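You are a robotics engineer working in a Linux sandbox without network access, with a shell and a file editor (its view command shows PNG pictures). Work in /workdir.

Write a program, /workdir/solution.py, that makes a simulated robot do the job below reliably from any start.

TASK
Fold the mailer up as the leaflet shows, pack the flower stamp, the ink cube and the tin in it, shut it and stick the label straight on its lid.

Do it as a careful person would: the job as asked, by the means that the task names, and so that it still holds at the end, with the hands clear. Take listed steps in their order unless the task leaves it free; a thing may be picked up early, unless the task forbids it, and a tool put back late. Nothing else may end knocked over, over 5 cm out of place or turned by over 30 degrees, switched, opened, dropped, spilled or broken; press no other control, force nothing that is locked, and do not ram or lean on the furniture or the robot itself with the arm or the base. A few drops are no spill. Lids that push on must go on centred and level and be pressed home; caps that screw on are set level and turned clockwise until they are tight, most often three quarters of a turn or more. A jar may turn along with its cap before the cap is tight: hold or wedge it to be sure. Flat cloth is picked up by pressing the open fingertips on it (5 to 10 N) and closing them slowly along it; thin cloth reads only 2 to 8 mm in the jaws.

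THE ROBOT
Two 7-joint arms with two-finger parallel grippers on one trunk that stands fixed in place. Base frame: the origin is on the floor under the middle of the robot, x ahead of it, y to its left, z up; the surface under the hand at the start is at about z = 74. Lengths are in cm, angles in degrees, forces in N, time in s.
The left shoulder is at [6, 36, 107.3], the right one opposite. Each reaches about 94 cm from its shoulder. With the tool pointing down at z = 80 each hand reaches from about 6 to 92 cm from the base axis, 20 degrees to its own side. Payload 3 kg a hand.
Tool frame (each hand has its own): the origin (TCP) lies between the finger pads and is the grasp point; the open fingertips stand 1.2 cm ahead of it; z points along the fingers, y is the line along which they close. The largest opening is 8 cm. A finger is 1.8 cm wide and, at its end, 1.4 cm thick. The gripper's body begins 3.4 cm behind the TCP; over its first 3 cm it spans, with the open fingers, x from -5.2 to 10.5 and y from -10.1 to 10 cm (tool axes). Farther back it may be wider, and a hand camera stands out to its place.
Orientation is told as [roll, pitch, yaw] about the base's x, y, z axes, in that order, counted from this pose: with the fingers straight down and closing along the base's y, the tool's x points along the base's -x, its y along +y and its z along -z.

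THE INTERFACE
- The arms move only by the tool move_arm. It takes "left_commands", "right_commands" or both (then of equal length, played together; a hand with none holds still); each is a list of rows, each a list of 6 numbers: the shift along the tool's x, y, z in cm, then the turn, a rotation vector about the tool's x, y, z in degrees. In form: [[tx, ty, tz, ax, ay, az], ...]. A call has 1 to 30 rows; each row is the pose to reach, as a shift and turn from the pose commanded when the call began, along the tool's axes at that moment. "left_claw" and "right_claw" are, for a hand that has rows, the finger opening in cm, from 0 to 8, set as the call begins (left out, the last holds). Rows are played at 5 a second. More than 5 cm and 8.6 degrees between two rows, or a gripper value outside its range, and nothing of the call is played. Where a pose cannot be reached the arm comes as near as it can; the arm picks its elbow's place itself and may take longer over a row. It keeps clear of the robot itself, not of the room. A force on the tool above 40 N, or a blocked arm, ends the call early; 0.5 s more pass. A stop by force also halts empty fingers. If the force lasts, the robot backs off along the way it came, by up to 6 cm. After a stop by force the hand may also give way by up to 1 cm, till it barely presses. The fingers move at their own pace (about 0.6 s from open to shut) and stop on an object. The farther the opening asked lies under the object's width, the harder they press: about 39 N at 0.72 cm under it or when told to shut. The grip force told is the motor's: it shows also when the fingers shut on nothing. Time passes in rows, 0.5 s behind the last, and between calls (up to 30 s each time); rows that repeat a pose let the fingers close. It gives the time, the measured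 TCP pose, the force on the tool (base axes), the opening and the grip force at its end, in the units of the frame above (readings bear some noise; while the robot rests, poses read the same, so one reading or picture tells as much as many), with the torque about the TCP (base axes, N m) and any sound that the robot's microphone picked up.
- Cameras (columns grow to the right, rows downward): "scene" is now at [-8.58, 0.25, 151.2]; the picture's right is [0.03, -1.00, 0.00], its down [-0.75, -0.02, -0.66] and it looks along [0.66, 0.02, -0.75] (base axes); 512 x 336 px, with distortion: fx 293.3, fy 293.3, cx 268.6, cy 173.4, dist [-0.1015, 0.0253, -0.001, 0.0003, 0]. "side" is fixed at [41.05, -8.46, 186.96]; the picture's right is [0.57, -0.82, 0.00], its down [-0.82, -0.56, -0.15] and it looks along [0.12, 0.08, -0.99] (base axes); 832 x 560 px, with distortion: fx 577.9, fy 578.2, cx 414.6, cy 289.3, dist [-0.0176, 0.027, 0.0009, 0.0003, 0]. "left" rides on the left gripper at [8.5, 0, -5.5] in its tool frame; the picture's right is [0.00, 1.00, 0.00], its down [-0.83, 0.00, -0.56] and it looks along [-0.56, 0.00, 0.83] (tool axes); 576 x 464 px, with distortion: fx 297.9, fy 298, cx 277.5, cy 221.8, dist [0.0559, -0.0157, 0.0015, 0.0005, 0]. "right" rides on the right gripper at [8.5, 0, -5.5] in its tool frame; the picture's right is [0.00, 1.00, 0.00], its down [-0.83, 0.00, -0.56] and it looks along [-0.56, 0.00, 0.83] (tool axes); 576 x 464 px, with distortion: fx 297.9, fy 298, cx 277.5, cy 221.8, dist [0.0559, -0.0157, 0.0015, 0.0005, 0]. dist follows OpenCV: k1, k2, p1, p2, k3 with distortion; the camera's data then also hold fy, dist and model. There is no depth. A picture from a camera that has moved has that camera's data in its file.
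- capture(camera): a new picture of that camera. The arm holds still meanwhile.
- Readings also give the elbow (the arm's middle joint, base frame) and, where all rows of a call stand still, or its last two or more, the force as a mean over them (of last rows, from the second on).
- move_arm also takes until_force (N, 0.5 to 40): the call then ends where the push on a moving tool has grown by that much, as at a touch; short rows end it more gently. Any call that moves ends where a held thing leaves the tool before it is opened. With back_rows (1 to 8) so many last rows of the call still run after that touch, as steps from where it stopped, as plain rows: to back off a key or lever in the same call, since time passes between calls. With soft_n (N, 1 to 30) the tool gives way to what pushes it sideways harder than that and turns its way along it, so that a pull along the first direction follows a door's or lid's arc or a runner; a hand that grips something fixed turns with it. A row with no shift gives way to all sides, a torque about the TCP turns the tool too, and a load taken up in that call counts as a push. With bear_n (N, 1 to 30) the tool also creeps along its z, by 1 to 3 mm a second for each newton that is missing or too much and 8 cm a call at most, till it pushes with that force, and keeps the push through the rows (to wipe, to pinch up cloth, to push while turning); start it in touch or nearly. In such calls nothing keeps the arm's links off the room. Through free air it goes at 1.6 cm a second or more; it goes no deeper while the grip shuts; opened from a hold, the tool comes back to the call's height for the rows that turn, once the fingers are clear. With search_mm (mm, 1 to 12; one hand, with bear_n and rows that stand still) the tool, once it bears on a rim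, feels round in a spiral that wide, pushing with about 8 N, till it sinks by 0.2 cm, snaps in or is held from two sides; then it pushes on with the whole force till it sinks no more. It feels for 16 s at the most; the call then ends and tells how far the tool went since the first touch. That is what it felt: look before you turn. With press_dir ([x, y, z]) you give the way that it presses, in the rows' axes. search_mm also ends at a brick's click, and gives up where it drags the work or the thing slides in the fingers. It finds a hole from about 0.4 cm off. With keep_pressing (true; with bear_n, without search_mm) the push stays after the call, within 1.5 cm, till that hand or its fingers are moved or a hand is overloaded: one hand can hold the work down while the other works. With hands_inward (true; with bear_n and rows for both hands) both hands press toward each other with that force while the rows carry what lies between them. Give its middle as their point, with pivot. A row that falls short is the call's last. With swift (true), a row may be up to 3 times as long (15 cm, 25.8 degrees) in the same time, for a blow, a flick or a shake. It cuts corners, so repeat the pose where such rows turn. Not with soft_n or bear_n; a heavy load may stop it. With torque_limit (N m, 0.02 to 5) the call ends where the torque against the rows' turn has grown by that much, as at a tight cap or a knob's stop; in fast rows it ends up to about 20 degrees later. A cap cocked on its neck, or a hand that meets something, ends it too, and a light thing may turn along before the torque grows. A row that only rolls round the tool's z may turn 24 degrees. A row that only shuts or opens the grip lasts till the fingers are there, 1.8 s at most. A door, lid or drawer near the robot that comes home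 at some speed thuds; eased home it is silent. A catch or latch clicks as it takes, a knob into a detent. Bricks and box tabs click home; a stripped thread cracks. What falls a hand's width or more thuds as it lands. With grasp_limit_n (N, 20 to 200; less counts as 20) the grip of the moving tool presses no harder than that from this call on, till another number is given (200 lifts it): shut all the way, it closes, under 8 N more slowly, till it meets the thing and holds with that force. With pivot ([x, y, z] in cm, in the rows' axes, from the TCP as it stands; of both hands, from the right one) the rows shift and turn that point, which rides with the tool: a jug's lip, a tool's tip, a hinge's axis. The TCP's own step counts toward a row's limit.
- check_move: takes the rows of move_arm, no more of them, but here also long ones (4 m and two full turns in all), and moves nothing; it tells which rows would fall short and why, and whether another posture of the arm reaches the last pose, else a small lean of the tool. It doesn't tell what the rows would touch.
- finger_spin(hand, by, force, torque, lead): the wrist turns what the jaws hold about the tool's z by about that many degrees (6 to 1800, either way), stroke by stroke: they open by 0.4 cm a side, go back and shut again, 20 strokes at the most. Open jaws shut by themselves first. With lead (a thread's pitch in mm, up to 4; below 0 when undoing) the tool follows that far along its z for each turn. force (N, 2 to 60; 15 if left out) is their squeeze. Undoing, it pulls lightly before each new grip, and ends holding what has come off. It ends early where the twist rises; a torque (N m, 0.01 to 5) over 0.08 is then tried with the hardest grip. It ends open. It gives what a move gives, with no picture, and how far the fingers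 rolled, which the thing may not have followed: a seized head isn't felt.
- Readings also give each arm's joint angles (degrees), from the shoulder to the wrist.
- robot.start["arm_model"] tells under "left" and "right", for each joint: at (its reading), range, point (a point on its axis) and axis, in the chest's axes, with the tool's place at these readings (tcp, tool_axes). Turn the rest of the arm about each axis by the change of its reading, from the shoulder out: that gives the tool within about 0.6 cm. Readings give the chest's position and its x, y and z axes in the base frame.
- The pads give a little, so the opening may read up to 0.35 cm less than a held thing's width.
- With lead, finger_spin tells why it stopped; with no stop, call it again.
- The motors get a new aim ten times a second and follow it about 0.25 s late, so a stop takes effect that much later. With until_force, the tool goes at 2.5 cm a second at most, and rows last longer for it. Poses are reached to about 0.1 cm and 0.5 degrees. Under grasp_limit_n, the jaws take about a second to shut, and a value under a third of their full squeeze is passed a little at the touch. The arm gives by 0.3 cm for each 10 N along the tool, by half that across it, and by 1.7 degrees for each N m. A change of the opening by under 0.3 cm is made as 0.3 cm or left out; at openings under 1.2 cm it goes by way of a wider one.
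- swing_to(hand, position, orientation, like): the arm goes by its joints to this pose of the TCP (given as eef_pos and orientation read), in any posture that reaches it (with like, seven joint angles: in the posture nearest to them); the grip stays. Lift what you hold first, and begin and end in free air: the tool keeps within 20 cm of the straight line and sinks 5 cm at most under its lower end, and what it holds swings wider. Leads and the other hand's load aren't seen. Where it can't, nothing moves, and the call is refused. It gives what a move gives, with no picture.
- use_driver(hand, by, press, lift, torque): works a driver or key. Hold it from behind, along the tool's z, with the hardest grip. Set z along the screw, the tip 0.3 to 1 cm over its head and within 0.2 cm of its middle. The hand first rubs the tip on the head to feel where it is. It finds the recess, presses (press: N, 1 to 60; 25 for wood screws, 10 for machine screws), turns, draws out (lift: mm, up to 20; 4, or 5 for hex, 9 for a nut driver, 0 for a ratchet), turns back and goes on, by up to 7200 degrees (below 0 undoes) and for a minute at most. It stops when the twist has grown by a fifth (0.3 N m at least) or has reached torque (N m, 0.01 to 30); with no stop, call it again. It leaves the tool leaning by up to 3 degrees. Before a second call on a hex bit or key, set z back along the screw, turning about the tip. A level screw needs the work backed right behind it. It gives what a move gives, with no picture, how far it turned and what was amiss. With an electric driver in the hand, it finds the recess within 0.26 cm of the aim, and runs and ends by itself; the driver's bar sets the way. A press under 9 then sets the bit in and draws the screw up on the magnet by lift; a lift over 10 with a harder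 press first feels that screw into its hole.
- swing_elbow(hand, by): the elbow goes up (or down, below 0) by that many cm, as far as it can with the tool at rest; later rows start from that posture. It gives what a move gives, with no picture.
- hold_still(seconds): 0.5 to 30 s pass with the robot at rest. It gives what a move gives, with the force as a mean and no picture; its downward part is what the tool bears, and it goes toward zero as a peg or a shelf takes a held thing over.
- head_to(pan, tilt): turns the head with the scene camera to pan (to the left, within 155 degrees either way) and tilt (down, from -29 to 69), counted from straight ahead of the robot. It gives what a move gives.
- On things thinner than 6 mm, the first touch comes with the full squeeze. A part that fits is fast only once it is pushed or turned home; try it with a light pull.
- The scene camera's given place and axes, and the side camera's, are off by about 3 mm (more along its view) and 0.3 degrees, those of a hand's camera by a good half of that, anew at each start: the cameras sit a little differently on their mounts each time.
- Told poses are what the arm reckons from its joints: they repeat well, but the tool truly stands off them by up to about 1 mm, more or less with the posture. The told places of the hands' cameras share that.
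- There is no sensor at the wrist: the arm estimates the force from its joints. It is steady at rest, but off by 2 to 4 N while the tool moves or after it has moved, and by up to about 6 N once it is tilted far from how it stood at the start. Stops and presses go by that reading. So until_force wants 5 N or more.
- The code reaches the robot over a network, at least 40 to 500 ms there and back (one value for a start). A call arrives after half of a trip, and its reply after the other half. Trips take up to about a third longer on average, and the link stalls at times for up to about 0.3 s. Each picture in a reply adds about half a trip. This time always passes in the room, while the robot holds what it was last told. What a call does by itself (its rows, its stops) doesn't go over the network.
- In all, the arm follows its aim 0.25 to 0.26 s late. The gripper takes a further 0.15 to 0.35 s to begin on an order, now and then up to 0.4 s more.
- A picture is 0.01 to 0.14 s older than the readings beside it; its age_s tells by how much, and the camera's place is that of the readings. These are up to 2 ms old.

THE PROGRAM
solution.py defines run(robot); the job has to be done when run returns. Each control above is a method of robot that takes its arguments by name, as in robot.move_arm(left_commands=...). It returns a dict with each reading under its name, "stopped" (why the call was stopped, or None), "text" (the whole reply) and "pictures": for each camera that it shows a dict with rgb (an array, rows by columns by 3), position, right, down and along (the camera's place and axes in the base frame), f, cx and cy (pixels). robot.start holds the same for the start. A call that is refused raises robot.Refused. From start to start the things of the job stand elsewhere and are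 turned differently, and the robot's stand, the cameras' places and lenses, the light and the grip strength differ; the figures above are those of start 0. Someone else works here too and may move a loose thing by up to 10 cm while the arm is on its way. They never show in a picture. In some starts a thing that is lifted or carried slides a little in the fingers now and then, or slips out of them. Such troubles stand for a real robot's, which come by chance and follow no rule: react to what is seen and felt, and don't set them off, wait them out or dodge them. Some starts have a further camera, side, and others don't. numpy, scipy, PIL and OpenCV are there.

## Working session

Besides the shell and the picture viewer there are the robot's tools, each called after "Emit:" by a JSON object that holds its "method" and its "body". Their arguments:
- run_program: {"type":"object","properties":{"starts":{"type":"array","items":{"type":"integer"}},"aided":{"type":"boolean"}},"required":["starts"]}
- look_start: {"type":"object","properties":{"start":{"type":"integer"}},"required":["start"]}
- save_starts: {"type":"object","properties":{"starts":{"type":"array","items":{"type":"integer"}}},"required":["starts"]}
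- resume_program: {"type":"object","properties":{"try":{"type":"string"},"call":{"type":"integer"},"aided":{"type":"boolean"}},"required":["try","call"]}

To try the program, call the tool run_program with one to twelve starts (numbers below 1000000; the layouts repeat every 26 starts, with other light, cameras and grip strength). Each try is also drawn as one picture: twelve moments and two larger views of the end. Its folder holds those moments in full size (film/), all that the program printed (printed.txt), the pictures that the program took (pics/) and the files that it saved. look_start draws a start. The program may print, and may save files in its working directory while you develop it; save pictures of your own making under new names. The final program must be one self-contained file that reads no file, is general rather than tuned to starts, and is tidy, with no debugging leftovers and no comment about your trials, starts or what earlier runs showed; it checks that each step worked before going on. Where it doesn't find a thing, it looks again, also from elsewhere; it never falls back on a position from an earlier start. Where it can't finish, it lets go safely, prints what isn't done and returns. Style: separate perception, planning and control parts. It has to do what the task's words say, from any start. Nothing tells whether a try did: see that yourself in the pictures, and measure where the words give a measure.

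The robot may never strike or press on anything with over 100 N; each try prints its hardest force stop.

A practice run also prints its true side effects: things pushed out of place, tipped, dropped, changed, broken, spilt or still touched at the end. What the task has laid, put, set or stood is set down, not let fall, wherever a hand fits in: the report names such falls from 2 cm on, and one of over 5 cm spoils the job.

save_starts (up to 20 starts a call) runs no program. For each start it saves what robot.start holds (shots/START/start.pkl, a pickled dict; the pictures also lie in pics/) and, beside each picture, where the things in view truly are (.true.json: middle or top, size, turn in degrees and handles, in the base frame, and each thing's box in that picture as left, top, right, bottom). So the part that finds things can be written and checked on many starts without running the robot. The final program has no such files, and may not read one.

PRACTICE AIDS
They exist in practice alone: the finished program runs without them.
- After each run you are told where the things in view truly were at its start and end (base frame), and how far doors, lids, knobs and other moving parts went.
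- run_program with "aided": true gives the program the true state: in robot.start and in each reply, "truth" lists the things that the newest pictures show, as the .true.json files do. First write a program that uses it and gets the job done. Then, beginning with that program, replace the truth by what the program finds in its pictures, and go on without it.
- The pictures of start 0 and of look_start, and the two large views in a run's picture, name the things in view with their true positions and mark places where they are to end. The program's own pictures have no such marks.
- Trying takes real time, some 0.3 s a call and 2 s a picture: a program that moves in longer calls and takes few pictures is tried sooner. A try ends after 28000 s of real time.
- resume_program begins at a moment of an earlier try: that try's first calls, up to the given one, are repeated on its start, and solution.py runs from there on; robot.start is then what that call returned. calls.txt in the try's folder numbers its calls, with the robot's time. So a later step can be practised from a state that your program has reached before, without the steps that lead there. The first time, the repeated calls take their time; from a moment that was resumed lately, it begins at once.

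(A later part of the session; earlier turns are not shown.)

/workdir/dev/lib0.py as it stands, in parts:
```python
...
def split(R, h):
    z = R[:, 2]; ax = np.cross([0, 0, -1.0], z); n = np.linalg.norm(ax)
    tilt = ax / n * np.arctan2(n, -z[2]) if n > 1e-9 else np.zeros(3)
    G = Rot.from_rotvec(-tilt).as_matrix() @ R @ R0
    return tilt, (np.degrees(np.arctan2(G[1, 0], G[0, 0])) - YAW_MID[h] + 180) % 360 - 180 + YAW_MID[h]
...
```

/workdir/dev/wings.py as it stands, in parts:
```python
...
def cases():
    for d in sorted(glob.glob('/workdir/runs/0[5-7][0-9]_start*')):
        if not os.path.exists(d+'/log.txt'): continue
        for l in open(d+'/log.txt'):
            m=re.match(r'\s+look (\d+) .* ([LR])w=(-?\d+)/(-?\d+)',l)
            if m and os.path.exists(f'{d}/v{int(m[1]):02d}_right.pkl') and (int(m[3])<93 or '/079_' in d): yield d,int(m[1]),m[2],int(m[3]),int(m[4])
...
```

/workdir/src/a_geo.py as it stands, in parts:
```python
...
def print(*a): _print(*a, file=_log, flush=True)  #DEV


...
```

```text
truly, at the start (base frame, cm): mailer middle [44.2, -1.1, 74.1], turned -26.0 degrees; flower stamp middle [44.3, 32.6, 75.8], turned 131.0 degrees; mailer inside top [44.4, -0.8, 74.2], turned -26.0 degrees; ink cube middle [51.0, 37.6, 75.8], turned 121.0 degrees; tin middle [57.6, 42.6, 75.7], turned 127.0 degrees; label middle [55.4, -30.2, 81.5], turned -114.0 degrees; mailer right inner wall middle [60.6, -9.3, 74.1], turned to 0.0 degrees (shut 90.0, open 0.0); mailer right wall top middle [57.7, -7.8, 74.1], turned to 0.0 degrees (shut 90.0, open 0.0); project board middle [51.0, 37.6, 74.4], turned 127.0 degrees; mailer right outer wall middle [54.7, -6.4, 74.1], turned to -0.0 degrees (shut 90.0, open 0.0); leaflet middle [88.6, -4.4,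 87.3], turned -79.0 degrees; mailer right front ear middle [50.1, -13.9, 74.1], turned to -0.0 degrees (shut 90.0, open 0.0); mailer right back ear middle [57.9, 1.9, 74.1], turned to 0.0 degrees (shut 90.0, open 0.0); label feeder middle [59.3, -32.0, 77.7], turned -114.0 degrees; mailer left lid wing middle [43.2, 19.4, 74.1], turned to 0.0 degrees (shut 90.0, open 0.0); mailer tuck flap middle [55.9, 22.4, 74.1], turned to -0.0 degrees (shut 90.0, open 0.0)
truly, at the end (base frame, cm): mailer middle [47.2, 10.2, 74.1], turned -90.0 degrees; flower stamp middle [44.0, 7.9, 75.1], turned 91.0 degrees; mailer inside top [47.6, 10.2, 74.2], turned -90.0 degrees; ink cube middle [44.1, 13.4, 75.1], turned -179.0 degrees; tin middle [48.4, 10.9, 75.0], turned 169.0 degrees; label middle [47.3, 7.9, 80.2], turned -90.0 degrees; mailer lid middle [47.2, 10.2, 80.1], turned to 91.5 degrees (shut 90.0, open 0.0); mailer right wall top middle [47.3, 1.8, 80.3], turned to 86.1 degrees (shut 90.0, open 0.0); mailer right lid wing middle [47.2, 2.8, 77.8], turned to 99.0 degrees (shut 90.0, open 0.0); mailer back wall middle [53.0, 10.3, 77.2], turned to 90.6 degrees (shut 90.0, open 0.0); mailer left wall top middle [47.1, 18.6, 80.3], turned to 85.7 degrees (shut 90.0, open 0.0); mailer right inner wall middle [47.3, 2.1, 77.3], turned to 93.2 degrees (shut 90.0, open 0.0); mailer right outer wall middle [47.3, 1.6, 77.2], turned to 89.6 degrees (shut 90.0, open 0.0); mailer right back ear middle [50.5, 1.9, 77.0], turned to 89.5 degrees (shut 90.0, open 0.0); mailer tuck flap middle [41.5, 10.2, 77.1], turned to 88.1 degrees (shut 90.0, open 0.0); mailer front wall middle [41.3, 10.2, 77.2], turned to 89.6 degrees (shut 90.0, open 0.0)
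truly, parts that move: mailer right inner wall turns from 90 (shut) to 0 (open) degrees: 0 at the start, 0 to 142.4 on the way, 93.2 at the end; mailer right wall top turns from 90 (shut) to 0 (open) degrees: 0 at the start, -3.2 to 89.7 on the way, 86.1 at the end; mailer right outer wall turns from 90 (shut) to 0 (open) degrees: -0 at the start, -1.9 to 90.5 on the way, 89.6 at the end; mailer right front ear turns from 90 (shut) to 0 (open) degrees: -0 at the start, -10.3 to 161 on the way, 89.5 at the end; mailer right back ear turns from 90 (shut) to 0 (open) degrees: 0 at the start, -11.2 to 154.6 on the way, 89.5 at the end; mailer left lid wing turns from 90 (shut) to 0 (open) degrees: 0 at the start, 0 to 169.3 on the way, 99.4 at the end; mailer tuck flap turns from 90 (shut) to 0 (open) degrees: -0 at the start, -0 to 112.7 on the way, 88.1 at the end; mailer lid turns from 90 (shut) to 0 (open) degrees: 0 at the start, -3.7 to 91.5 on the way, 91.5 at the end

start 5221: the program ran to its end; ended at 896 s after 413 calls; force stops 0; side effects: none; picture: runs/080_start5221/film.png
truly, at the start (base frame, cm): mailer middle [49.6, -4.2, 74.1], turned -116.0 degrees; flower stamp middle [71.8, 29.5, 75.8], turned -80.0 degrees; mailer inside top [50.0, -4.4, 74.2], turned -116.0 degrees; ink cube middle [63.6, 28.6, 75.8], turned -90.0 degrees; tin middle [55.3, 27.8, 75.7], turned -84.0 degrees; label middle [55.9, -31.4, 81.5], turned -108.0 degrees; project board middle [63.6, 28.6, 74.4], turned -84.0 degrees; mailer right back ear middle [52.6, -17.9, 74.1], turned to 0.0 degrees (shut 90.0, open 0.0); mailer right outer wall middle [44.4, -14.7, 74.1], turned to -0.0 degrees (shut 90.0, open 0.0); mailer right wall top middle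 [42.9, -17.7, 74.1], turned to 0.0 degrees (shut 90.0, open 0.0); mailer right inner wall middle [41.5, -20.6, 74.1], turned to 0.0 degrees (shut 90.0, open 0.0); label feeder middle [60.0, -32.7, 77.7], turned -108.0 degrees; mailer right lid wing middle [61.2, -21.3, 74.1], turned to 0.0 degrees (shut 90.0, open 0.0); mailer back wall middle [57.6, -8.2, 74.1], turned to -0.0 degrees (shut 90.0, open 0.0); mailer left inner wall middle [57.8, 12.2, 74.1], turned to 0.0 degrees (shut 90.0, open 0.0); mailer right front ear middle [36.9, -10.1, 74.1], turned to -0.0 degrees (shut 90.0, open 0.0)
truly, at the end (base frame, cm): mailer middle [47.2, 8.8, 74.1], turned -89.0 degrees; flower stamp middle [44.5, 6.5, 75.1], turned -89.0 degrees; mailer inside top [47.6, 8.8, 74.2], turned -89.0 degrees; ink cube middle [44.8, 12.1, 75.1], turned -89.0 degrees; tin middle [49.0, 9.6, 75.0], turned -50.0 degrees; label middle [47.3, 6.9, 80.2], turned -89.0 degrees; mailer lid middle [47.2, 8.8, 80.1], turned to 91.5 degrees (shut 90.0, open 0.0); mailer right wall top middle [47.3, 0.4, 80.3], turned to 85.6 degrees (shut 90.0, open 0.0); mailer right lid wing middle [47.2, 1.4, 77.8], turned to 98.7 degrees (shut 90.0, open 0.0); mailer back wall middle [53.0, 8.9, 77.2], turned to 90.6 degrees (shut 90.0, open 0.0); mailer left wall top middle [47.1, 17.2, 80.3], turned to 84.1 degrees (shut 90.0, open 0.0); mailer right inner wall middle [47.3, 0.7, 77.3], turned to 93.7 degrees (shut 90.0, open 0.0); mailer right outer wall middle [47.3, 0.2, 77.2], turned to 89.6 degrees (shut 90.0, open 0.0); mailer right back ear middle [50.5, 0.5, 77.0], turned to 89.5 degrees (shut 90.0, open 0.0); mailer tuck flap middle [41.5, 8.7, 77.1], turned to 88.1 degrees (shut 90.0, open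 0.0); mailer front wall middle [41.3, 8.7, 77.2], turned to 89.6 degrees (shut 90.0, open 0.0)
truly, parts that move: mailer right back ear turns from 90 (shut) to 0 (open) degrees: 0 at the start, -11.5 to 158.3 on the way, 89.5 at the end; mailer right outer wall turns from 90 (shut) to 0 (open) degrees: -0 at the start, -1.6 to 90.5 on the way, 89.6 at the end; mailer right wall top turns from 90 (shut) to 0 (open) degrees: 0 at the start, -3.3 to 89.3 on the way, 85.6 at the end; mailer right inner wall turns from 90 (shut) to 0 (open) degrees: 0 at the start, 0 to 143.2 on the way, 93.7 at the end; mailer right lid wing turns from 90 (shut) to 0 (open) degrees: 0 at the start, -1.2 to 169.1 on the way, 98.7 at the end; mailer back wall turns from 90 (shut) to 0 (open) degrees: -0 at the start, -0 to 146.1 on the way, 90.6 at the end; mailer left inner wall turns from 90 (shut) to 0 (open) degrees: 0 at the start, 0 to 137 on the way, 95.1 at the end; mailer right front ear turns from 90 (shut) to 0 (open) degrees: -0 at the start, -7.9 to 160.1 on the way, 89.5 at the end

start 5225: the program ran to its end; ended at 854 s after 392 calls; force stops 0; side effects: none; picture: runs/080_start5225/film.png
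truly, at the start (base frame, cm): mailer middle [50.1, -3.6, 74.1], turned -84.0 degrees; flower stamp middle [59.6, 36.7, 75.8], turned -58.0 degrees; mailer inside top [50.5, -3.5, 74.2], turned -84.0 degrees; ink cube middle [52.3, 32.8, 75.8], turned -68.0 degrees; tin middle [44.9, 29.0, 75.7], turned -62.0 degrees; label middle [55.3, -38.5, 81.5], turned -76.0 degrees; project board middle [52.3, 32.8, 74.4], turned -62.0 degrees; mailer right outer wall middle [51.4, -15.2, 74.1], turned to -0.0 degrees (shut 90.0, open 0.0); mailer right back ear middle [60.1, -13.5, 74.1], turned to 0.0 degrees (shut 90.0, open 0.0); mailer right wall top middle [51.8, -18.5, 74.1], turned to 0.0 degrees (shut 90.0, open 0.0); mailer right inner wall middle [52.1, -21.8, 74.1], turned to 0.0 degrees (shut 90.0, open 0.0); mailer back wall middle [59.0, -2.6, 74.1], turned to -0.0 degrees (shut 90.0, open 0.0); mailer right front ear middle [42.6, -15.4, 74.1], turned to -0.0 degrees (shut 90.0, open 0.0); mailer right lid wing middle [69.0, -11.6, 74.1], turned to 0.0 degrees (shut 90.0, open 0.0); mailer front wall middle [41.2, -4.6, 74.1], turned to 0.0 degrees (shut 90.0, open 0.0); mailer lid middle [67.8, -1.6, 74.1], turned to -0.0 degrees (shut 90.0, open 0.0)
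truly, at the end (base frame, cm): mailer middle [47.3, 1.2, 74.1], turned -88.0 degrees; flower stamp middle [45.0, -1.2, 75.1], turned -87.0 degrees; mailer inside top [47.7, 1.2, 74.2], turned -88.0 degrees; ink cube middle [45.1, 4.5, 75.1], turned 1.0 degrees; tin middle [49.4, 2.0, 75.0], turned -20.0 degrees; label middle [48.1, -0.7, 80.2], turned -88.0 degrees; mailer lid middle [47.3, 1.2, 80.1], turned to 91.4 degrees (shut 90.0, open 0.0); mailer right wall top middle [47.6, -7.2, 80.3], turned to 88.1 degrees (shut 90.0, open 0.0); mailer right lid wing middle [47.6, -6.2, 77.8], turned to 99.2 degrees (shut 90.0, open 0.0); mailer left wall top middle [47.0, 9.5, 80.3], turned to 86.0 degrees (shut 90.0, open 0.0); mailer back wall middle [53.1, 1.4, 77.2], turned to 90.6 degrees (shut 90.0, open 0.0); mailer right inner wall middle [47.6, -6.9, 77.3], turned to 91.3 degrees (shut 90.0, open 0.0); mailer right outer wall middle [47.6, -7.4, 77.2], turned to 89.6 degrees (shut 90.0, open 0.0); mailer tuck flap middle [41.6, 1.0, 77.1], turned to 88.1 degrees (shut 90.0, open 0.0); mailer front wall middle [41.4, 0.9, 77.2], turned to 89.6 degrees (shut 90.0, open 0.0); mailer left lid wing middle [47.0, 8.6, 77.8], turned to 98.7 degrees (shut 90.0, open 0.0)
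truly, parts that move: mailer right outer wall turns from 90 (shut) to 0 (open) degrees: -0 at the start, -2.5 to 90.5 on the way, 89.6 at the end; mailer right back ear turns from 90 (shut) to 0 (open) degrees: 0 at the start, -11.1 to 155.6 on the way, 89.5 at the end; mailer right wall top turns from 90 (shut) to 0 (open) degrees: 0 at the start, -3.4 to 89.5 on the way, 88.1 at the end; mailer right inner wall turns from 90 (shut) to 0 (open) degrees: 0 at the start, 0 to 141.5 on the way, 91.3 at the end; mailer back wall turns from 90 (shut) to 0 (open) degrees: -0 at the start, -0 to 145.9 on the way, 90.6 at the end; mailer right front ear turns from 90 (shut) to 0 (open) degrees: -0 at the start, -10.4 to 158.5 on the way, 89.5 at the end; mailer right lid wing turns from 90 (shut) to 0 (open) degrees: 0 at the start, 0 to 169.8 on the way, 99.2 at the end; mailer front wall turns from 90 (shut) to 0 (open) degrees: 0 at the start, 0 to 145.9 on the way, 89.6 at the end
```

```bash
cd /workdir; W=230 ./L2 080 5212 "== fold_side('right')" | grep -v "mismatch\|swung\|elbow" | cut -c1-230 | head -90
```

```text
== fold_side('right') call 168
466 wall held: (46.0,9.0,0.1 -90 0) F=87 B=87 Lt=87 Li=92 | l p=[-9.35 -3.62  7.16] F=[-2.3  1.5 18.9] w=0.0 q=[-81  78  64 150 -83  34 -13]
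471 at back ear: b~87 (46.0,9.0,0.1 -90 0) Lt=87 Li=92 | r p=[13.8   4.64  3.2 ] F=[ 0.4 -1.7  0.7] w=6.02 H=20 q=[-43  74  61 126 -94  29 -11]
484 deep back ear: (46.1,9.0,0.1 -90 0) F=87 B=86 lid=-5 Lt=87 Li=92 Rbe=157 | r p=[2.2  2.19 4.15] F=[-0.2 -1.1  0.4] w=6.02 H=19 q=[-23  74  67 117 -99  50  78]
486 back ear back: f~87 (46.1,9.0,0.1 -90 0) Lt=87 Li=92 Rbe=93 | r p=[10.17 -0.27  4.08] F=[ 0.1 -0.6  0.4] w=6.02 H=22 q=[-41  75  60 129 -98  24  23]
503 at front ear: (46.1,8.9,0.1 -90 0) F=87 Lt=87 Li=92 Rbe=93 | r p=[10.02 -6.55  4.05] F=[ 0.7 -1.6  0.3] w=6.02 H=20 q=[ 38  24   4 143 -17   4  98]
515 deep front ear: (46.1,8.9,0.1 -90 0) F=88 B=87 Lt=87 Li=92 Rfe=161 Rbe=93 | r p=[ 1.98 -2.77  4.33] F=[ 1.1 -0.4 -0.6] w=6.02 H=20 q=[ 12  37  31 126 -15  14  63]
517 front ear back: (46.1,8.9,0.1 -90 0) F=88 Lt=87 Li=92 Rfe=95 Rbe=93 | r p=[ 7.32 -1.89  4.1 ] F=[-0.1 -1.1  0.2] w=6.02 H=21 q=[ 20  30  19 133 -17  10  73]
521 ears done: (46.1,8.9,0.1 -90 0) F=88 B=87 Lt=87 Li=92 Rfe=95
   look 17 err [-0.05  0.  ] 0.0 B=80/87/93/95
   squeeze -0.25 h0.02 z0.05 P-0 Z0
   squeeze 0.00 h0.00 z-0.02 P4 Z1
   squeeze 0.15 h0.04 z-0.01 P7 Z1
   squeeze 0.30 h0.08 z0.02 P9 Z0
546 edge beyond -0.05 floor 0.10: (46.2,8.8,0.1 -89 0) F=88 Lt=87 Li=92 | r p=[22.77 -0.85  1.24] F=[10.2  0.3 -0.3] w=0.0 H=20 q=[-43  58  61 135 -84  49  82]
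551 64: (46.2,8.8,0.1 -89 0) F=88 Lt=87 Li=92 Ro=64 Rt=-14 Ri=-55 | r p=[19.14 -0.91  6.66] F=[1.1 0.6 0.1] w=0.0 H=20 q=[-43  55  70 135 -76  53  81]
553 behind: (46.1,8.8,0.1 -90 0) F=88 Lt=87 Li=92 Ro=29 Ri=-26 | r p=[23.2 -1.1  2.1] F=[ 0.4 -0.1 -0.3] w=0.0 H=20 q=[-45  57  63 137 -83  49  81]
   >> 557.6 c202 ['stopped in row 17 (right hand):  42 N ; ']
563 over, felt 0.25: (46.3,9.4,1.1 -90 7) Lt=87 Li=92 Ro=93 Rt=8 Ri=-140 Rfe=142 Rbe=138 | r p=[13.32 -1.09  5.35] F=[6.2 0.7 0.6] w=0.0 H=21 q=[-32  59  67 129 -76  54  86]
566 inner up: (46.2,9.3,0.7 -91 4) F=87 Lt=87 Li=92 Ro=50 Rt=20 Ri=-75 | r p=[17.79 -1.05  9.92] F=[ 0.4 -0.2 -0.4] w=0.0 H=22 q=[-44  53  75 136 -71  55  81]
   TROUBLE ['persist', 'attempt', 'raise_by_inner_wall', 'pinch_inner_wall', '<run_path>.Trouble: the inner wall is not where it should be'] [[-82, 77, 63, 150, -82, 33, -15], [-39, 56, 68, 133, -75, 53, 83]]
   look 18 err [-0.1  -0.01] 0.0 B=80/87 Ri=-58/-81 Ro=40/40
   RETRY the right side did not rise
592 wall held: (46.2,9.3,0.1 -91 0) F=87 B=87 Lt=87 Li=92 Rfe=98 | l p=[-9.29 -3.64  7.16] F=[-1.6 -0.1 20.6] w=0.0 q=[-82  78  64 150 -83  34 -14]
606 pinched: (46.2,9.2,0.1 -91 0) Lt=87 Li=92 Ro=58 Rt=25 Ri=-82 Rfe=98 Rbe=95 | r p=[17.06 -0.95  6.18] F=[ 4.7 -2.1  7.3] w=1.92 H=20 q=[-58  80  61 138 -91  22  70]
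   >> 607.7 c224 ['stopped in row 6 (right hand):  50 N ; ']
   >> 611.0 c226 ['stopped in row 3 (right hand):  58 N ; ']
   >> 614.7 c228 ['stopped in row 3 (right hand):  43 N ; ']
   TROUBLE ['persist', 'attempt', 'raise_buckled_side', 'go', 'go', 'move', '<run_path>.Trouble: a move was cut short'] [[-81, 78, 62, 149, -84, 32, -15], [-47, 63, 70, 136, -82, 44, 82]]
   look 19 err [-0.1  -0.03] -0.1 B=79/87 Ri=12/-64 Ro=40/40
   RETRY the right side did not rise
639 wall held: (46.7,8.0,0.2 -91 0) F=87 B=87 Lt=87 Li=93 Rfe=97 | l p=[-9.4  -3.78  7.2 ] F=[-2.9 -0.2 18.6] w=0.0 q=[-79  78  64 149 -83  33 -12]
   squeeze -0.25 h0.03 z0.06 P0 Z0
   squeeze 0.00 h-0.00 z0.00 P-0 Z1
   squeeze 0.25 h0.03 z0.05 P0 Z1
   squeeze 0.50 h0.01 z0.06 P2 Z1
   squeeze 0.75 h-0.02 z0.07 P3 Z2
   squeeze 1.00 h-0.06 z0.07 P5 Z3
   squeeze 1.15 h-0.10 z0.02 P7 Z5
661 edge beyond 0.80 floor -0.09: (46.8,8.0,0.1 -91 0) F=88 Lt=87 Li=93 Ro=42 Rt=76 Ri=-119 | r p=[21.67 -1.02  1.23] F=[ 6.4 -1.5  3.8] w=0.0 H=21 q=[-45  62  63 135 -86  51  83]
666 64: (46.8,8.0,0.1 -91 0) F=88 Lt=87 Li=93 Ro=68 Rt=55 Ri=-87 Rfe=97 | r p=[18.28 -0.92  6.5 ] F=[1.8 0.6 0.1] w=0.0 H=21 q=[-44  59  71 135 -78  56  83]
668 behind: (46.8,8.0,0.1 -91 0) F=88 Lt=87 Li=93 Ro=34 Rt=59 Ri=-81 | r p=[22.39 -1.03  1.99] F=[0.8 0.2 1. ] w=0.0 H=21 q=[-47  61  65 136 -86  53  83]
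   >> 672.6 c255 ['stopped in row 16 (right hand):  49 N ; ']
   >> 676.0 c257 ['stopped in row 3 (right hand):  49 N ; ']
   >> 679.3 c259 ['stopped in row 2 (right hand):  44 N ; ']
   TROUBLE ['persist', 'attempt', 'lift_flap', 'lift_edge', 'go', 'go', 'move', '<run_path>.Trouble: a move was cut short'] [[-82, 76, 65, 149, -79, 34, -15], [-35, 61, 68, 129, -78, 55, 86]]
   look 20 err [-0.1   0.01] -0.1 B=84/87 Ri=8/-68 Ro=51/34
   RETRY the right side did not rise
703 wall held: (47.1,10.2,0.1 -91 0) F=87 B=87 Lt=86 Li=93 Rfe=100 | l p=[-9.36 -3.7   7.19] F=[-4.3  0.6 20.2] w=0.0 q=[-83  79  65 149 -80  36 -17]
   squeeze -0.25 h0.02 z0.06 P0 Z-0
   squeeze 0.00 h-0.01 z0.03 P1 Z-0
   squeeze 0.25 h-0.01 z0.01 P3 Z2
   squeeze 0.50 h0.01 z0.04 P1 Z1
   squeeze 0.75 h-0.00 z0.08 P4 Z3
   squeeze 0.90 h-0.04 z0.10 P5 Z4
   squeeze 1.05 h-0.08 z0.09 P5 Z4
   squeeze 1.20 h-0.09 z0.08 P7 Z6
   squeeze 1.35 h-0.10 z0.09 P7 Z6
   TROUBLE ['persist', 'attempt', 'lift_flap', 'feel_edge', "<run_path>.Trouble: a panel's edge was not felt"] [[-83, 79, 65, 149, -81, 35, -17], [-42, 64, 64, 133, -86, 53, 85]]
   look 21 err [-0.08 -0.04] -0.8 B=83/87 Ri=-11/-82 Ro=46/46
   RETRY the right side did not rise
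748 wall held: (47.2,10.2,0.1 -90 0) F=87 B=87 Lt=86 Li=93 Rfe=100 | l p=[-9.38 -3.7   7.14] F=[-2.2  0.6 19.1] w=0.0 q=[-83  80  65 149 -82  37 -15]
   squeeze -0.25 h0.05 z0.07 P-1 Z-0
   squeeze 0.00 h0.01 z0.02 P-1 Z-0
   squeeze 0.25 h0.02 z0.06 P0 Z-0
   squeeze 0.50 h-0.01 z-0.02 P2 Z2
   squeeze 0.75 h0.03 z0.08 P2 Z2
   squeeze 1.00 h-0.01 z0.11 P4 Z4
   squeeze 1.15 h-0.05 z0.12 P4 Z4
   squeeze 1.30 h-0.09 z0.04 P5 Z5
   squeeze 1.45 h-0.07 z0.05 P5 Z7
   TROUBLE ['persist', 'attempt', 'lift_flap', 'feel_edge', "<run_path>.Trouble: a panel's edge was not felt"] [[-83, 80, 65, 149, -82, 36, -15], [-42, 64, 64, 133, -86, 53, 84]]
   look 22 err [-0.12 -0.01] 0.3 B=84/87 Ri=-9/-82 Ro=45/45
   RETRY the right side did not rise
   TROUBLE ['run', '<module>', 'fold_side', 'raise_side', 'persist', '<run_path>.Trouble: the right side did not rise'] [[-102, 63, 102, 144, -64, 74, -25], [-71, 57, 98, 138, -61, 71, 66]]
== end call 315
```

```bash
cd /workdir; W=230 ./L2 080 5213 "== pack" | grep -v "mismatch\|swung\|elbow" | cut -c1-250 | tail -42; sed -n 424,660p src/e_job.py | grep -v "#DEV"
```

```text
   see 23 flower stamp (array([ 0.23, -0.15]), np.float64(1.0)) 
625 wall taken:tin[-27.    4.8   1.7]/0/164 ink[-29.3  -3.2   1.8]/0/158 flo[-14.4  -3.7   0.9]/0/176 None  | r p=[ 8.25 -0.96  5.84] F=[ 0.6 -2.8  1.6] w=0.61 q=[-14  63  63 109 -70  58  80]
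631 slid:tin[-34.1   2.1   1.7]/0/164 ink[-36.4  -5.9   1.8]/0/158 flo[-21.5  -6.4   0.9]/0/176 None  | r p=[28.91 -1.37 22.02] F=[-2.3 -0.4  0.3] w=4.0 q=[-71  51  93 132 -57  66  52]
   look 24 err [0.18 0.45] 1.0/89
   BAD LOOK
634 hover:tin[-34.2   2.3   1.7]/0/164 ink[-36.5  -5.7   1.8]/0/158 flo[-21.6  -6.2   0.9]/0/176 None  | l p=[-21.39  -5.98   4.89] F=[0.2 0.6 0.4] w=7.63 q=[-60  37  59 145 -69  34  59]
   see 25 flower stamp (array([0.23, 0.05]), np.float64(-5.0)) 
639 gripped:tin[-34.2   2.3   1.7]/0/164 ink[-36.5  -5.7   1.8]/0/158 flo[-21.6  -6.2   0.9]/0/177 None  | l p=[-21.66  -6.06   1.95] F=[ 1.9  0.8 -0.5] w=4.9 q=[-55  41  53 143 -76  33  63]
641 beside:tin[-34.2   2.3   1.7]/0/164 ink[-36.5  -5.7   1.8]/0/158 flo[-25.4  -3.7   4.7]/0/179 None  | l p=[-25.44  -3.47   5.82] F=[ 1.4 -1.4 -2.5] w=4.9 q=[-65  37  60 143 -66  35  54]
   look 26 err [0.16 0.44] 0.6 B=88/89
   BAD LOOK
650 opened:tin[-34.2   2.1   1.7]/0/164 ink[-36.5  -5.9   1.8]/0/158 flo[ 2.2 -3.2  1.1]/0/179 None  | l p=[ 2.2  -3.11  3.09] F=[2.1 0.7 1.6] w=5.9 q=[-19  51  53 120 -64  43  79]
655 to ink cube:tin[-34.2   2.1   1.7]/0/164 ink[-36.5  -5.9   1.8]/0/158 flo[ 2.2 -3.2  1.1]/0/179 None 
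   see 27 ink cube (array([0.1, 0. ]), np.float64(3.0)) 
660 hover:tin[-34.2   2.1   1.7]/0/164 ink[-37.5 -11.7   1.8]/0/155 flo[ 2.2 -3.2  1.1]/0/179 None  | l p=[-36.4   -5.8    5.83] F=[ 1.5 -0.1  0.4] w=5.9 q=[-90  45  68 146 -76  43  25]
   see 28 ink cube (array([0.3, 0. ]), np.float64(0.0)) 
664 hover:tin[-34.2   2.1   1.7]/0/164 ink[-37.7 -12.6   1.8]/0/155 flo[ 2.2 -3.2  1.1]/0/179 None  | l p=[-37.65 -12.4    5.87] F=[ 0.3  0.8 -0.3] w=5.9 q=[-103   41   72  157  -81   40   19]
   see 29 ink cube (array([0. , 0.1]), np.float64(0.0)) 
668 gripped:tin[-34.2   2.1   1.7]/0/164 ink[-37.7 -12.6   1.8]/0/155 flo[ 2.2 -3.2  1.1]/0/179 None  | l p=[-37.73 -12.61   2.89] F=[-0.5 -1.1 -0.1] w=3.31 q=[-97  44  63 155 -88  39  24]
671 beside:tin[-34.2   2.1   1.7]/0/164 ink[-25.4  -3.5   4.7]/0/179 flo[ 2.2 -3.2  1.1]/0/179 None  | l p=[-25.42  -3.54   5.77] F=[-1.6 -0.3 -1.6] w=3.31 q=[-72  47  67 142 -75  45  58]
   look 30 err [0.15 0.4 ] 0.7 B=88/89
679 opened:tin[-34.2   2.2   1.7]/0/164 ink[-3.  -3.1  1.1]/0/179 flo[ 2.5 -3.2  1.1]/0/179 None  | l p=[-3.04 -3.05  3.23] F=[-2.   0.1  3.5] w=4.28 q=[-33  56  60 125 -73  48  79]
684 to tin:tin[-34.2   2.2   1.7]/0/164 ink[-3.  -3.1  1.1]/0/179 flo[ 2.5 -3.2  1.1]/0/179 None 
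   see 31 tin (array([ 0.1, -0.1]), np.float64(13.0)) 
689 hover:tin[-34.2   2.2   1.7]/0/164 ink[-3.  -3.1  1.1]/0/179 flo[ 2.5 -3.2  1.1]/0/179 None  | l p=[-33.99   2.27   5.77] F=[ 1.   0.3 -1.4] w=7.02 q=[-81  61  70 132 -79  57   3]
   see 32 tin (array([ 0.1, -0.1]), np.float64(13.0)) 
694 gripped:tin[-34.2   2.1   1.8]/0/164 ink[-3.  -3.1  1.1]/0/179 flo[ 2.5 -3.2  1.1]/0/179 None  | l p=[-34.03   2.32   2.7 ] F=[-0.5  0.9  0.4] w=4.25 q=[-78  63  66 131 -83  55   4]
   >> 696.1 c303 ['stopped in row 8 (left hand): the held thing left the tool; ']
696 beside:tin[-28.9  -2.3   1.4]/164/-67 ink[-3.  -3.1  1.1]/0/179 flo[ 2.5 -3.2  1.1]/0/179 None  | l p=[-25.43  -3.49   5.79] F=[-1.  -0.1 -1.3] w=3.24 q=[-76  57  71 142 -81  53  60]
   look 33 err [0.25 0.42] -0.1/89
   BAD LOOK
696 SLIPPED:tin[-29.3  -2.2   1.4]/164/-67 ink[-3.4 -3.2  1.1]/0/179 flo[ 2.1 -3.3  1.1]/0/179 None  | l p=[-25.84  -3.49   5.79] F=[-1.  -0.  -1.3] w=3.24 q=[-76  57  71 142 -81  53  60]
698 to tin:tin[-29.3  -2.2   1.4]/164/-67 ink[-3.4 -3.2  1.1]/0/179 flo[ 2.1 -3.3  1.1]/0/179 None 
   see 34 tin None {'name': 'tin', 'centre': [49.9, 35.3, 75.4], 'size': [4.4, 4.4, 1.7], 'yaw': -154.0, 'tilt': 164, 'foot_top_z': [73.7, 77.1]}
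   see 35 tin None {'name': 'tin', 'centre': [49.9, 35.3, 75.4], 'size': [4.4, 4.4, 1.7], 'yaw': -154.0, 'tilt': 164, 'foot_top_z': [73.7, 77.1]}
   see 36 tin None {'name': 'tin', 'centre': [49.9, 35.3, 75.4], 'size': [4.4, 4.4, 1.7], 'yaw': -154.0, 'tilt': 164, 'foot_top_z': [73.7, 77.1]}
   see 37 tin (array([ 29.63, -26.  ]), np.float64(-26.0)) 
   >> 710.7 c315 ['stopped in row 12 (left hand):  40 N ; ']
   >> 711.9 c316 ['stopped in row 3 (left hand):  40 N ; ']
   >> 713.0 c317 ['stopped in row 2 (left hand):  40 N ; ']
   TROUBLE ['run', '<module>', 'pack', 'pack_item', 'take', 'go', 'move', '<run_path>.Trouble: a move was cut short'] [[-5, 76, 54, 52, -56, 72, -1], [-71, 50, 93, 131, -56, 66, 52]]
== end call 317
        self.persist(f'the {hand} ears are not folded in', lambda: self.crease_ears(hand), folded)

    # --- The side walls

    def lift_flap(self, hand, force):
        """Lifts a side flap's inner wall off the table and creases it. The feel of its edge tells the box's place best."""
        s = SIDE[hand]

        def on_edge(out, height):
            return wall_finger(hand, FLAP_EDGE - FLAP + out, height)

        start = on_edge(FLAP + 0.8, 1.0)
        self.from_aside(hand, start.shifted(12 * Z), start, claw=0)
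        ways = edge_ways(on_edge, FLAP, *self.feel_edge(hand, on_edge, FLAP, -s * X, force), 128)
        error = (self.box.inverse() @ self.arms.pose(hand)).p[0] - on_edge(FLAP - 0.23, 0).p[0]
        self.lift_edge(hand, *ways)
        self.arms.wait(1.5)
        over = self.here(hand)
        self.go(hand, over.shifted(vec(s * 3, 0, 0.5)), over.shifted(vec(s * 5, 0, 4.5)), step=2.5)
        self.box = self.box @ Pose(np.clip(error, -0.5, 0.5) * X)

    def pinch_inner_wall(self, hand, *way):
        if self.go(hand, *way, step=2, until_force=12):
            raise Trouble('the inner wall is not where it should be')
        self.go(hand, *[way[-1]] * 4, claw=0, grasp_limit_n=20)
        if self.arms.opening(hand) < CARD / 2:
            raise Trouble('the inner wall is not in the jaws')

    def draw_side_up(self, hand, depth):
        """Draws the outer wall up by the inner wall, which is pinched that deep."""
        self.go(hand, *[inner_grip(hand, a, depth) for a in (*steps(4, 30, 4), *steps(30, 88, 6))])
        self.arms.wait(2)
        if self.arms.opening(hand) < CARD / 2:
            raise Trouble('the inner wall slipped out of the jaws')
        self.go(hand, *[inner_grip(hand, 88, depth)] * 3, claw=4.8, grasp_limit_n=200)
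        self.go(hand, wall_finger(hand, 6.5, 14, 4.8), wall_finger(hand, 13.5, 13.5, 4.8, 20), step=2.5)

    def raise_by_inner_wall(self, hand):
        grip = inner_grip(hand, 4, PINCH)
        over = grip.shifted(SIDE[hand] * 1.2 * X)
        self.go(hand, over.backed(4.5), over.backed(4.5), claw=7)
        self.pinch_inner_wall(hand, over, grip)
        self.draw_side_up(hand, PINCH)

    def raise_buckled_side(self, hand):
        """The inner wall has bent the wrong way and sticks out level. It is pinched from the side and bent upright."""
        first, *way = unbending_way(hand)
        self.from_aside(hand, righted(first.backed(5).shifted(6 * Z), 0.5), first.backed(5), claw=8)
        self.pinch_inner_wall(hand, first)
        self.go(hand, *way, step=1)
        self.arms.wait(3)
        self.draw_side_up(hand, DEEP_PINCH)

    def raise_side(self, hand):
        outer, inner, forces = f'{hand} outer', f'{hand} inner', iter((7, 5.5, 9, 7, 11))

        def attempt():
            self.hold_against(hand)
            bend = self.angles.get(inner, 0)
            if bend < -25:
                self.raise_buckled_side(hand)
            else:
                self.lift_flap(hand, next(forces)) if bend < 40 else self.go_aside(hand, like=inner_grip(hand, 4, PINCH))
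                self.raise_by_inner_wall(hand)
            self.angles.update({outer: 50, inner: 52})

        def stands():
            return self.angles.get(outer, 0) > 30 and self.angles[inner] > 25

        def risen():
            if not stands():
                self.look(*[{outer: a, inner: b} for a, b in ((0, 5), (0, 66), (45, 55), (55, -58))])
            return stands()

        self.persist(f'the {hand} side did not rise', attempt, risen, tries=5)

    def roll_side(self, hand):
        """One finger holds the outer wall up, the other folds the inner wall down; then they squeeze both."""
        self.hold_against(hand)
        self.arms.set_elbow(hand, SPREAD)
        self.go(hand, behind_side(hand, 20, 9, 5.0, 40), behind_side(hand, 17, 3.9, 5.0, 40), claw=5.0, step=3, grasp_limit_n=200)
        self.go(hand, side_push(hand, 45), step=1)
        self.go(hand, *[side_push(hand, a) for a in steps(45, 90, 8)])
        self.go(hand, behind_side(hand, WIDTH, 5.0, 5.0), swing=4)
        self.go(hand, behind_side(hand, WIDTH, 3.8, 5.0), step=0.4)
        for opening, height in ((4.0, 3.2), (3.2, 2.8), (2.4, 2.55), (1.6, 2.4), (0.9, 2.4)):
            self.go(hand, behind_side(hand, WIDTH, height, opening), claw=opening)
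        self.go(hand, behind_side(hand, WIDTH, 1.85, 0.9), step=0.1)

    def rock_side(self, hand, clicks):
        """With the double wall between the fingers, rocks the hand till so many clicks have been heard."""
        arms = self.arms
        arms.bear(hand, 20, 6)
        for rock in (6, 8, 10):
            arms.bear(hand, 12, 6)
            for degrees, swing in ((rock, 0.4), (-rock, 1.5)):
                pose = self.here(hand)
                self.go(hand, pose.turned(pose @ vec(0, 0, -PALM), Y, -SIDE[hand] * degrees), swing=swing, bear_n=12)
            arms.bear(hand, 12, 8, claw=0, grasp_limit_n=20)
            if arms.clicks >= clicks:
                break
            arms.bear(hand, 12, 5, claw=0.9)
        self.go(hand, *[self.here(hand)] * 3, claw=3, grasp_limit_n=200)
        arms.lift_off(hand)
        self.go_aside(hand, self.here(hand).shifted(6 * Z), self.here(hand).shifted(vec(SIDE[hand] * 8, -3, 10)))

    def lock_side(self, hand):
        """Rolls a raised side over its ears till both of its tabs have clicked into the base."""
        outer, top, inner, clicks = f'{hand} outer', f'{hand} top', f'{hand} inner', self.arms.clicks + 2

        def attempt():
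            self.roll_side(hand)
            self.rock_side(hand, clicks)

        def locked():
            if self.arms.clicks >= clicks:
                self.angles.update({outer: 90, top: 90, inner: 90, 'front': 88})
                return True
            self.look({outer: 60, top: 30, inner: 70}, {outer: 90, top: 90, inner: 90})
            return False

        self.persist(f'the {hand} side did not lock', attempt, locked, tries=4)

    def fold_side(self, hand):
        self.fold_ears(hand)
        self.raise_side(hand)
        self.lock_side(hand)
        self.let_go('right') if hand == 'left' else self.leave_wall('left')
        self.look()

    # --- Packing

    def see_item(self, name, near, reach):
        item = find_item(self.view('left'), name, near, reach)
        return item

    def locate(self, name, middle):
        """Looks for a thing outside the box, from over that point and then from other places round it."""
        for shift in ((0, 0), (0, -12), (-10, 6), (8, -6), (0, 12)):
            near = vec(*middle[:2] + shift, BOARD_TOP)
            self.arms.go('left', searching_pose(near, self.box))
            self.arms.set_elbow('left', SPREAD - 5)
            item = self.see_item(name, near, 24)
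            if item and not over_base(self.box.inverse() @ item.p):
                return item
        return None

    def has(self, name):
        return abs(self.arms.opening('left') - ITEMS[name].width) < 0.6

    def take(self, name, item, crosswise):
        """Takes a thing by its top, after a last look from close by. Returns whether the jaws have it."""
        arms, clear, opening = self.arms, 10, min(ITEMS[name].width + 2.6, 8)
        for _ in range(4):
            grip = item_grip(name, item, crosswise)
            arms.go('left', grip.shifted(clear * Z), grip.shifted(5 * Z), grip.shifted(3 * Z), claw=opening)
            expected, item = item, self.see_item(name, item.p, 13)
            if item is None or self.room.crowds_hand(self.box, item):
                break
            if np.linalg.norm(item.p - expected.p) < 0.8:
                grip = grip.shifted(item.p - expected.p)
                if not arms.go('left', grip.shifted(2.2 * Z), grip, step=0.5, until_force=9):
                    arms.go('left', *[grip] * 3, claw=0)
                    if self.has(name):
                        return True
                    arms.go('left', *[grip] * 3, claw=8)
                break
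            clear = 6
            arms.shift('left', 3 * Z)
        arms.shift('left', 8 * Z)
        return False

    def set_in(self, name):
        """Sets the thing in the jaws into the box. Returns the place where it slipped out of them, if it did."""
        low, raised = in_box(name), self.here('left').shifted(3 * Z)
        over = low.shifted(vec(0, -0.8, 6.5))
        past_wing = raised.shifted(min(-25.5 - raised.p[0], 0) * X) if raised.p[1] > -3 else raised

        def carry(*poses, step):
            if self.has(name):
                self.go('left', *poses, step=step, loaded=True)

        carry(raised, past_wing, beside_box(4.5), step=3)
        self.refit(['scene'])
        carry(beside_box(8.5).shifted(5 * X), Pose((over.p[0], min(over.p[1], -3.5), over.p[2]), over.R), over, step=2.5)
        carry(low.shifted(2 * Z), step=2.5)
        slipped = None if self.has(name) else self.arms.aim['left'].p
        if slipped is None:
            self.go('left', low, step=0.5, until_force=8)
            self.go('left', *[self.here('left')] * 4, claw=self.arms.opening('left') + 1.0)
        self.go('left', self.here('left').shifted(3 * Z), step=1)
        now = self.here('left')
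        if now.p[0] > -20 and now.p[1] > -5:
            self.go('left', Pose((*now.p[:2], 9.5), now.R), Pose((now.p[0], -3.5, 11), over.R), step=3)
            self.go('left', beside_box(12))
        return slipped

    def pack_item(self, name):
        """Returns whether the thing could be packed. A neighbour may be in a finger's way, so a second grip is tried."""
        slipped, misses = None, 0
        for _ in range(6):
            item = self.locate(name, self.board.p if slipped is None else slipped)
            if item is None:
                if slipped is not None and over_base(self.box.inverse() @ slipped):
                    return True     # it slipped over the box and lies nowhere outside it
                raise Trouble(f'the {name} was not found')
            if self.room.crowds_hand(self.box, item):
                self.go('left', self.aside('left').shifted(10 * Z))
                self.move_box('right', self.room.packing_place(self.box, item.p[None, :2]))
            if self.take(name, item, crosswise=misses % 2):
                slipped = self.set_in(name)
                if slipped is None:
                    return True
            elif (misses := misses + 1) > 2:
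```

```bash
cd /workdir; grep -H -E "^[0-9]+ (64|behind|over, felt)" runs/0[678][0-9]_start*/log.txt | grep -E "[LR]i=-" | sed -E 's/(Lt|Li|Lo|Lfe|Lbe)=(8[0-9]|9[0-9]) //g; s/runs\///; s/\/log.txt//' | cut -c1-170; echo; grep -h -E "^[0-9]+ 64" runs/0[78][0-9]_start*/log.txt | grep -E "[LR]i=(4|5|6)[0-9]" | grep -o "F=\[[^]]*\]" | python3 -c "
import sys,numpy as np
F=[np.linalg.norm([float(x) for x in l.strip()[3:-1].split()]) for l in sys.stdin]
print(len(F),np.round(sorted(F),0))"; sed -n 154,190p src/bd_poses.py
```

```text
070_start123:341 64: f~83 b~85 (42.4,-1.5,0.1 -88 0) Lo=63 Lt=-14 Li=-55 | l p=[-19.05  -1.     6.59] F=[-2.1  0.4  0. ] w=0.0 H=21 q=[-59  51  73 149 -80  49  82]
070_start123:343 behind: f~83 b~85 (42.4,-1.5,0.1 -88 0) Lo=29 Li=-25 | l p=[-23.09  -1.03   2.1 ] F=[-0.3 -0.9  1.1] w=0.0 H=22 q=[-60  53  64 149 -89  46  81]
070_start123:349 over, felt -0.13: f~65 b~59 (42.3,-1.5,0.1 -88 0) Lo=121 Lt=-7 Li=-106 Lfe=147 Lbe=142 | l p=[-13.19  -1.01   5.27] F=[-0.9  1.7  0.9] w=0.0 H=22 q=[-46 
072_start134:499 64: (46.0,1.8,1.7 -89 11) F=87 B=87 Ro=53 Rt=-13 Ri=-42 | r p=[18.71 -0.98  6.62] F=[3.9 1.1 0.1] w=0.0 H=19 q=[-58  56  72 142 -80  54  74]
072_start134:501 behind: (45.9,1.8,1.7 -89 11) F=87 B=87 Rt=-2 Ri=-20 | r p=[22.82 -1.06  2.06] F=[0.8 2.5 1.7] w=0.0 H=19 q=[-60  59  65 142 -87  51  72]
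072_start134:507 over, felt -0.31: (45.9,2.3,1.2 -89 7) F=84 Ro=104 Rt=-2 Ri=-108 Rfe=172 | r p=[12.92 -0.98  5.17] F=[4.  1.2 1. ] w=0.0 H=20 q=[-47  60  70 136 -81  55 
080_start5212:551 64: (46.2,8.8,0.1 -89 0) F=88 Ro=64 Rt=-14 Ri=-55 | r p=[19.14 -0.91  6.66] F=[1.1 0.6 0.1] w=0.0 H=20 q=[-43  55  70 135 -76  53  81]
080_start5212:553 behind: (46.1,8.8,0.1 -90 0) F=88 Ro=29 Ri=-26 | r p=[23.2 -1.1  2.1] F=[ 0.4 -0.1 -0.3] w=0.0 H=20 q=[-45  57  63 137 -83  49  81]
080_start5212:563 over, felt 0.25: (46.3,9.4,1.1 -90 7) Ro=93 Rt=8 Ri=-140 Rfe=142 Rbe=138 | r p=[13.32 -1.09  5.35] F=[6.2 0.7 0.6] w=0.0 H=21 q=[-32  59  67 129 -76  54
080_start5212:666 64: (46.8,8.0,0.1 -91 0) F=88 Ro=68 Rt=55 Ri=-87 Rfe=97 | r p=[18.28 -0.92  6.5 ] F=[1.8 0.6 0.1] w=0.0 H=21 q=[-44  59  71 135 -78  56  83]
080_start5212:668 behind: (46.8,8.0,0.1 -91 0) F=88 Ro=34 Rt=59 Ri=-81 | r p=[22.39 -1.03  1.99] F=[0.8 0.2 1. ] w=0.0 H=21 q=[-47  61  65 136 -86  53  83]

140 [ 2.  2.  2.  3.  4.  4.  4.  5.  5.  5.  5.  5.  5.  5.  6.  6.  6.  6.
  6.  6.  6.  6.  6.  6.  6.  6.  6.  6.  6.  6.  6.  6.  6.  6.  6.  6.
  6.  6.  6.  6.  6.  7.  7.  7.  7.  7.  7.  7.  7.  7.  7.  7.  7.  7.
  7.  7.  7.  7.  7.  7.  7.  7.  7.  7.  7.  7.  7.  7.  7.  7.  7.  7.
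  7.  7.  7.  7.  7.  7.  7.  7.  7.  7.  7.  7.  7.  8.  8.  8.  8.  8.
  8.  8.  8.  8.  8.  8.  8.  8.  8.  8.  8.  8.  8.  8.  8.  8.  8.  8.
  8.  8.  8.  8.  8.  8.  8.  8.  8.  9.  9.  9.  9.  9.  9.  9.  9.  9.
  9.  9.  9.  9.  9.  9.  9.  9. 10. 10. 10. 11. 11. 12.]
def wall_finger(hand, out, height, opening=0.0, lean=0.0, across=THICK):
    """Jaws across a side wall, with the corner of the fingertips that lies `across` inward of the
    inner pad at that distance from the middle and that height."""
    s = SIDE[hand]
    return tool((s * out, -1.0, height), -Y, (s * lean, 0), at=(0, s * (opening / 2 + across), TIP))


def behind_side(hand, out, height, opening, lean=0.0):
    """Jaws across a side wall, the outer pad against its outside."""
    return wall_finger(hand, out + CARD / 2, height, opening, lean, -opening)


def side_push(hand, angle):
    a = np.radians(angle)
    return behind_side(hand, WIDTH + 5.3 * np.cos(a), 5.3 * np.sin(a), 5.0, 40)


def inner_grip(hand, angle, depth):
    """Pinches a side's inner wall that far from its edge, with the outer wall raised by that angle (from 4 on)."""
    def inner_wall(outer):
        folds = {f'{hand} outer': outer, f'{hand} top': 6, f'{hand} inner': 80 - 0.8 * (outer - 4)}
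        return panel_poses(folds)[f'{hand} inner']

    grip = tool(inner_wall(4) @ vec(SIDE[hand] * (FLAP_EDGE - depth), -1.0, CARD / 2), -Y)
    return inner_wall(angle) @ inner_wall(4).inverse() @ grip


def unbending_way(hand):
    """A deep pinch on the inner wall that turns it from sloping outward to past upright, and presses the outer wall down."""
    def grip(outer, slope):
        folds = {f'{hand} outer': outer, f'{hand} inner': slope - outer}
        return tool(on_panel(folds, f'{hand} inner', s * (FLAP_EDGE - DEEP_PINCH), -1.0), -Y, (s * (90 - slope), 0))

    s = SIDE[hand]
    return [grip(outer, slope) for outer, slope in np.linspace((28, 48), (5, 100), 10)]
```

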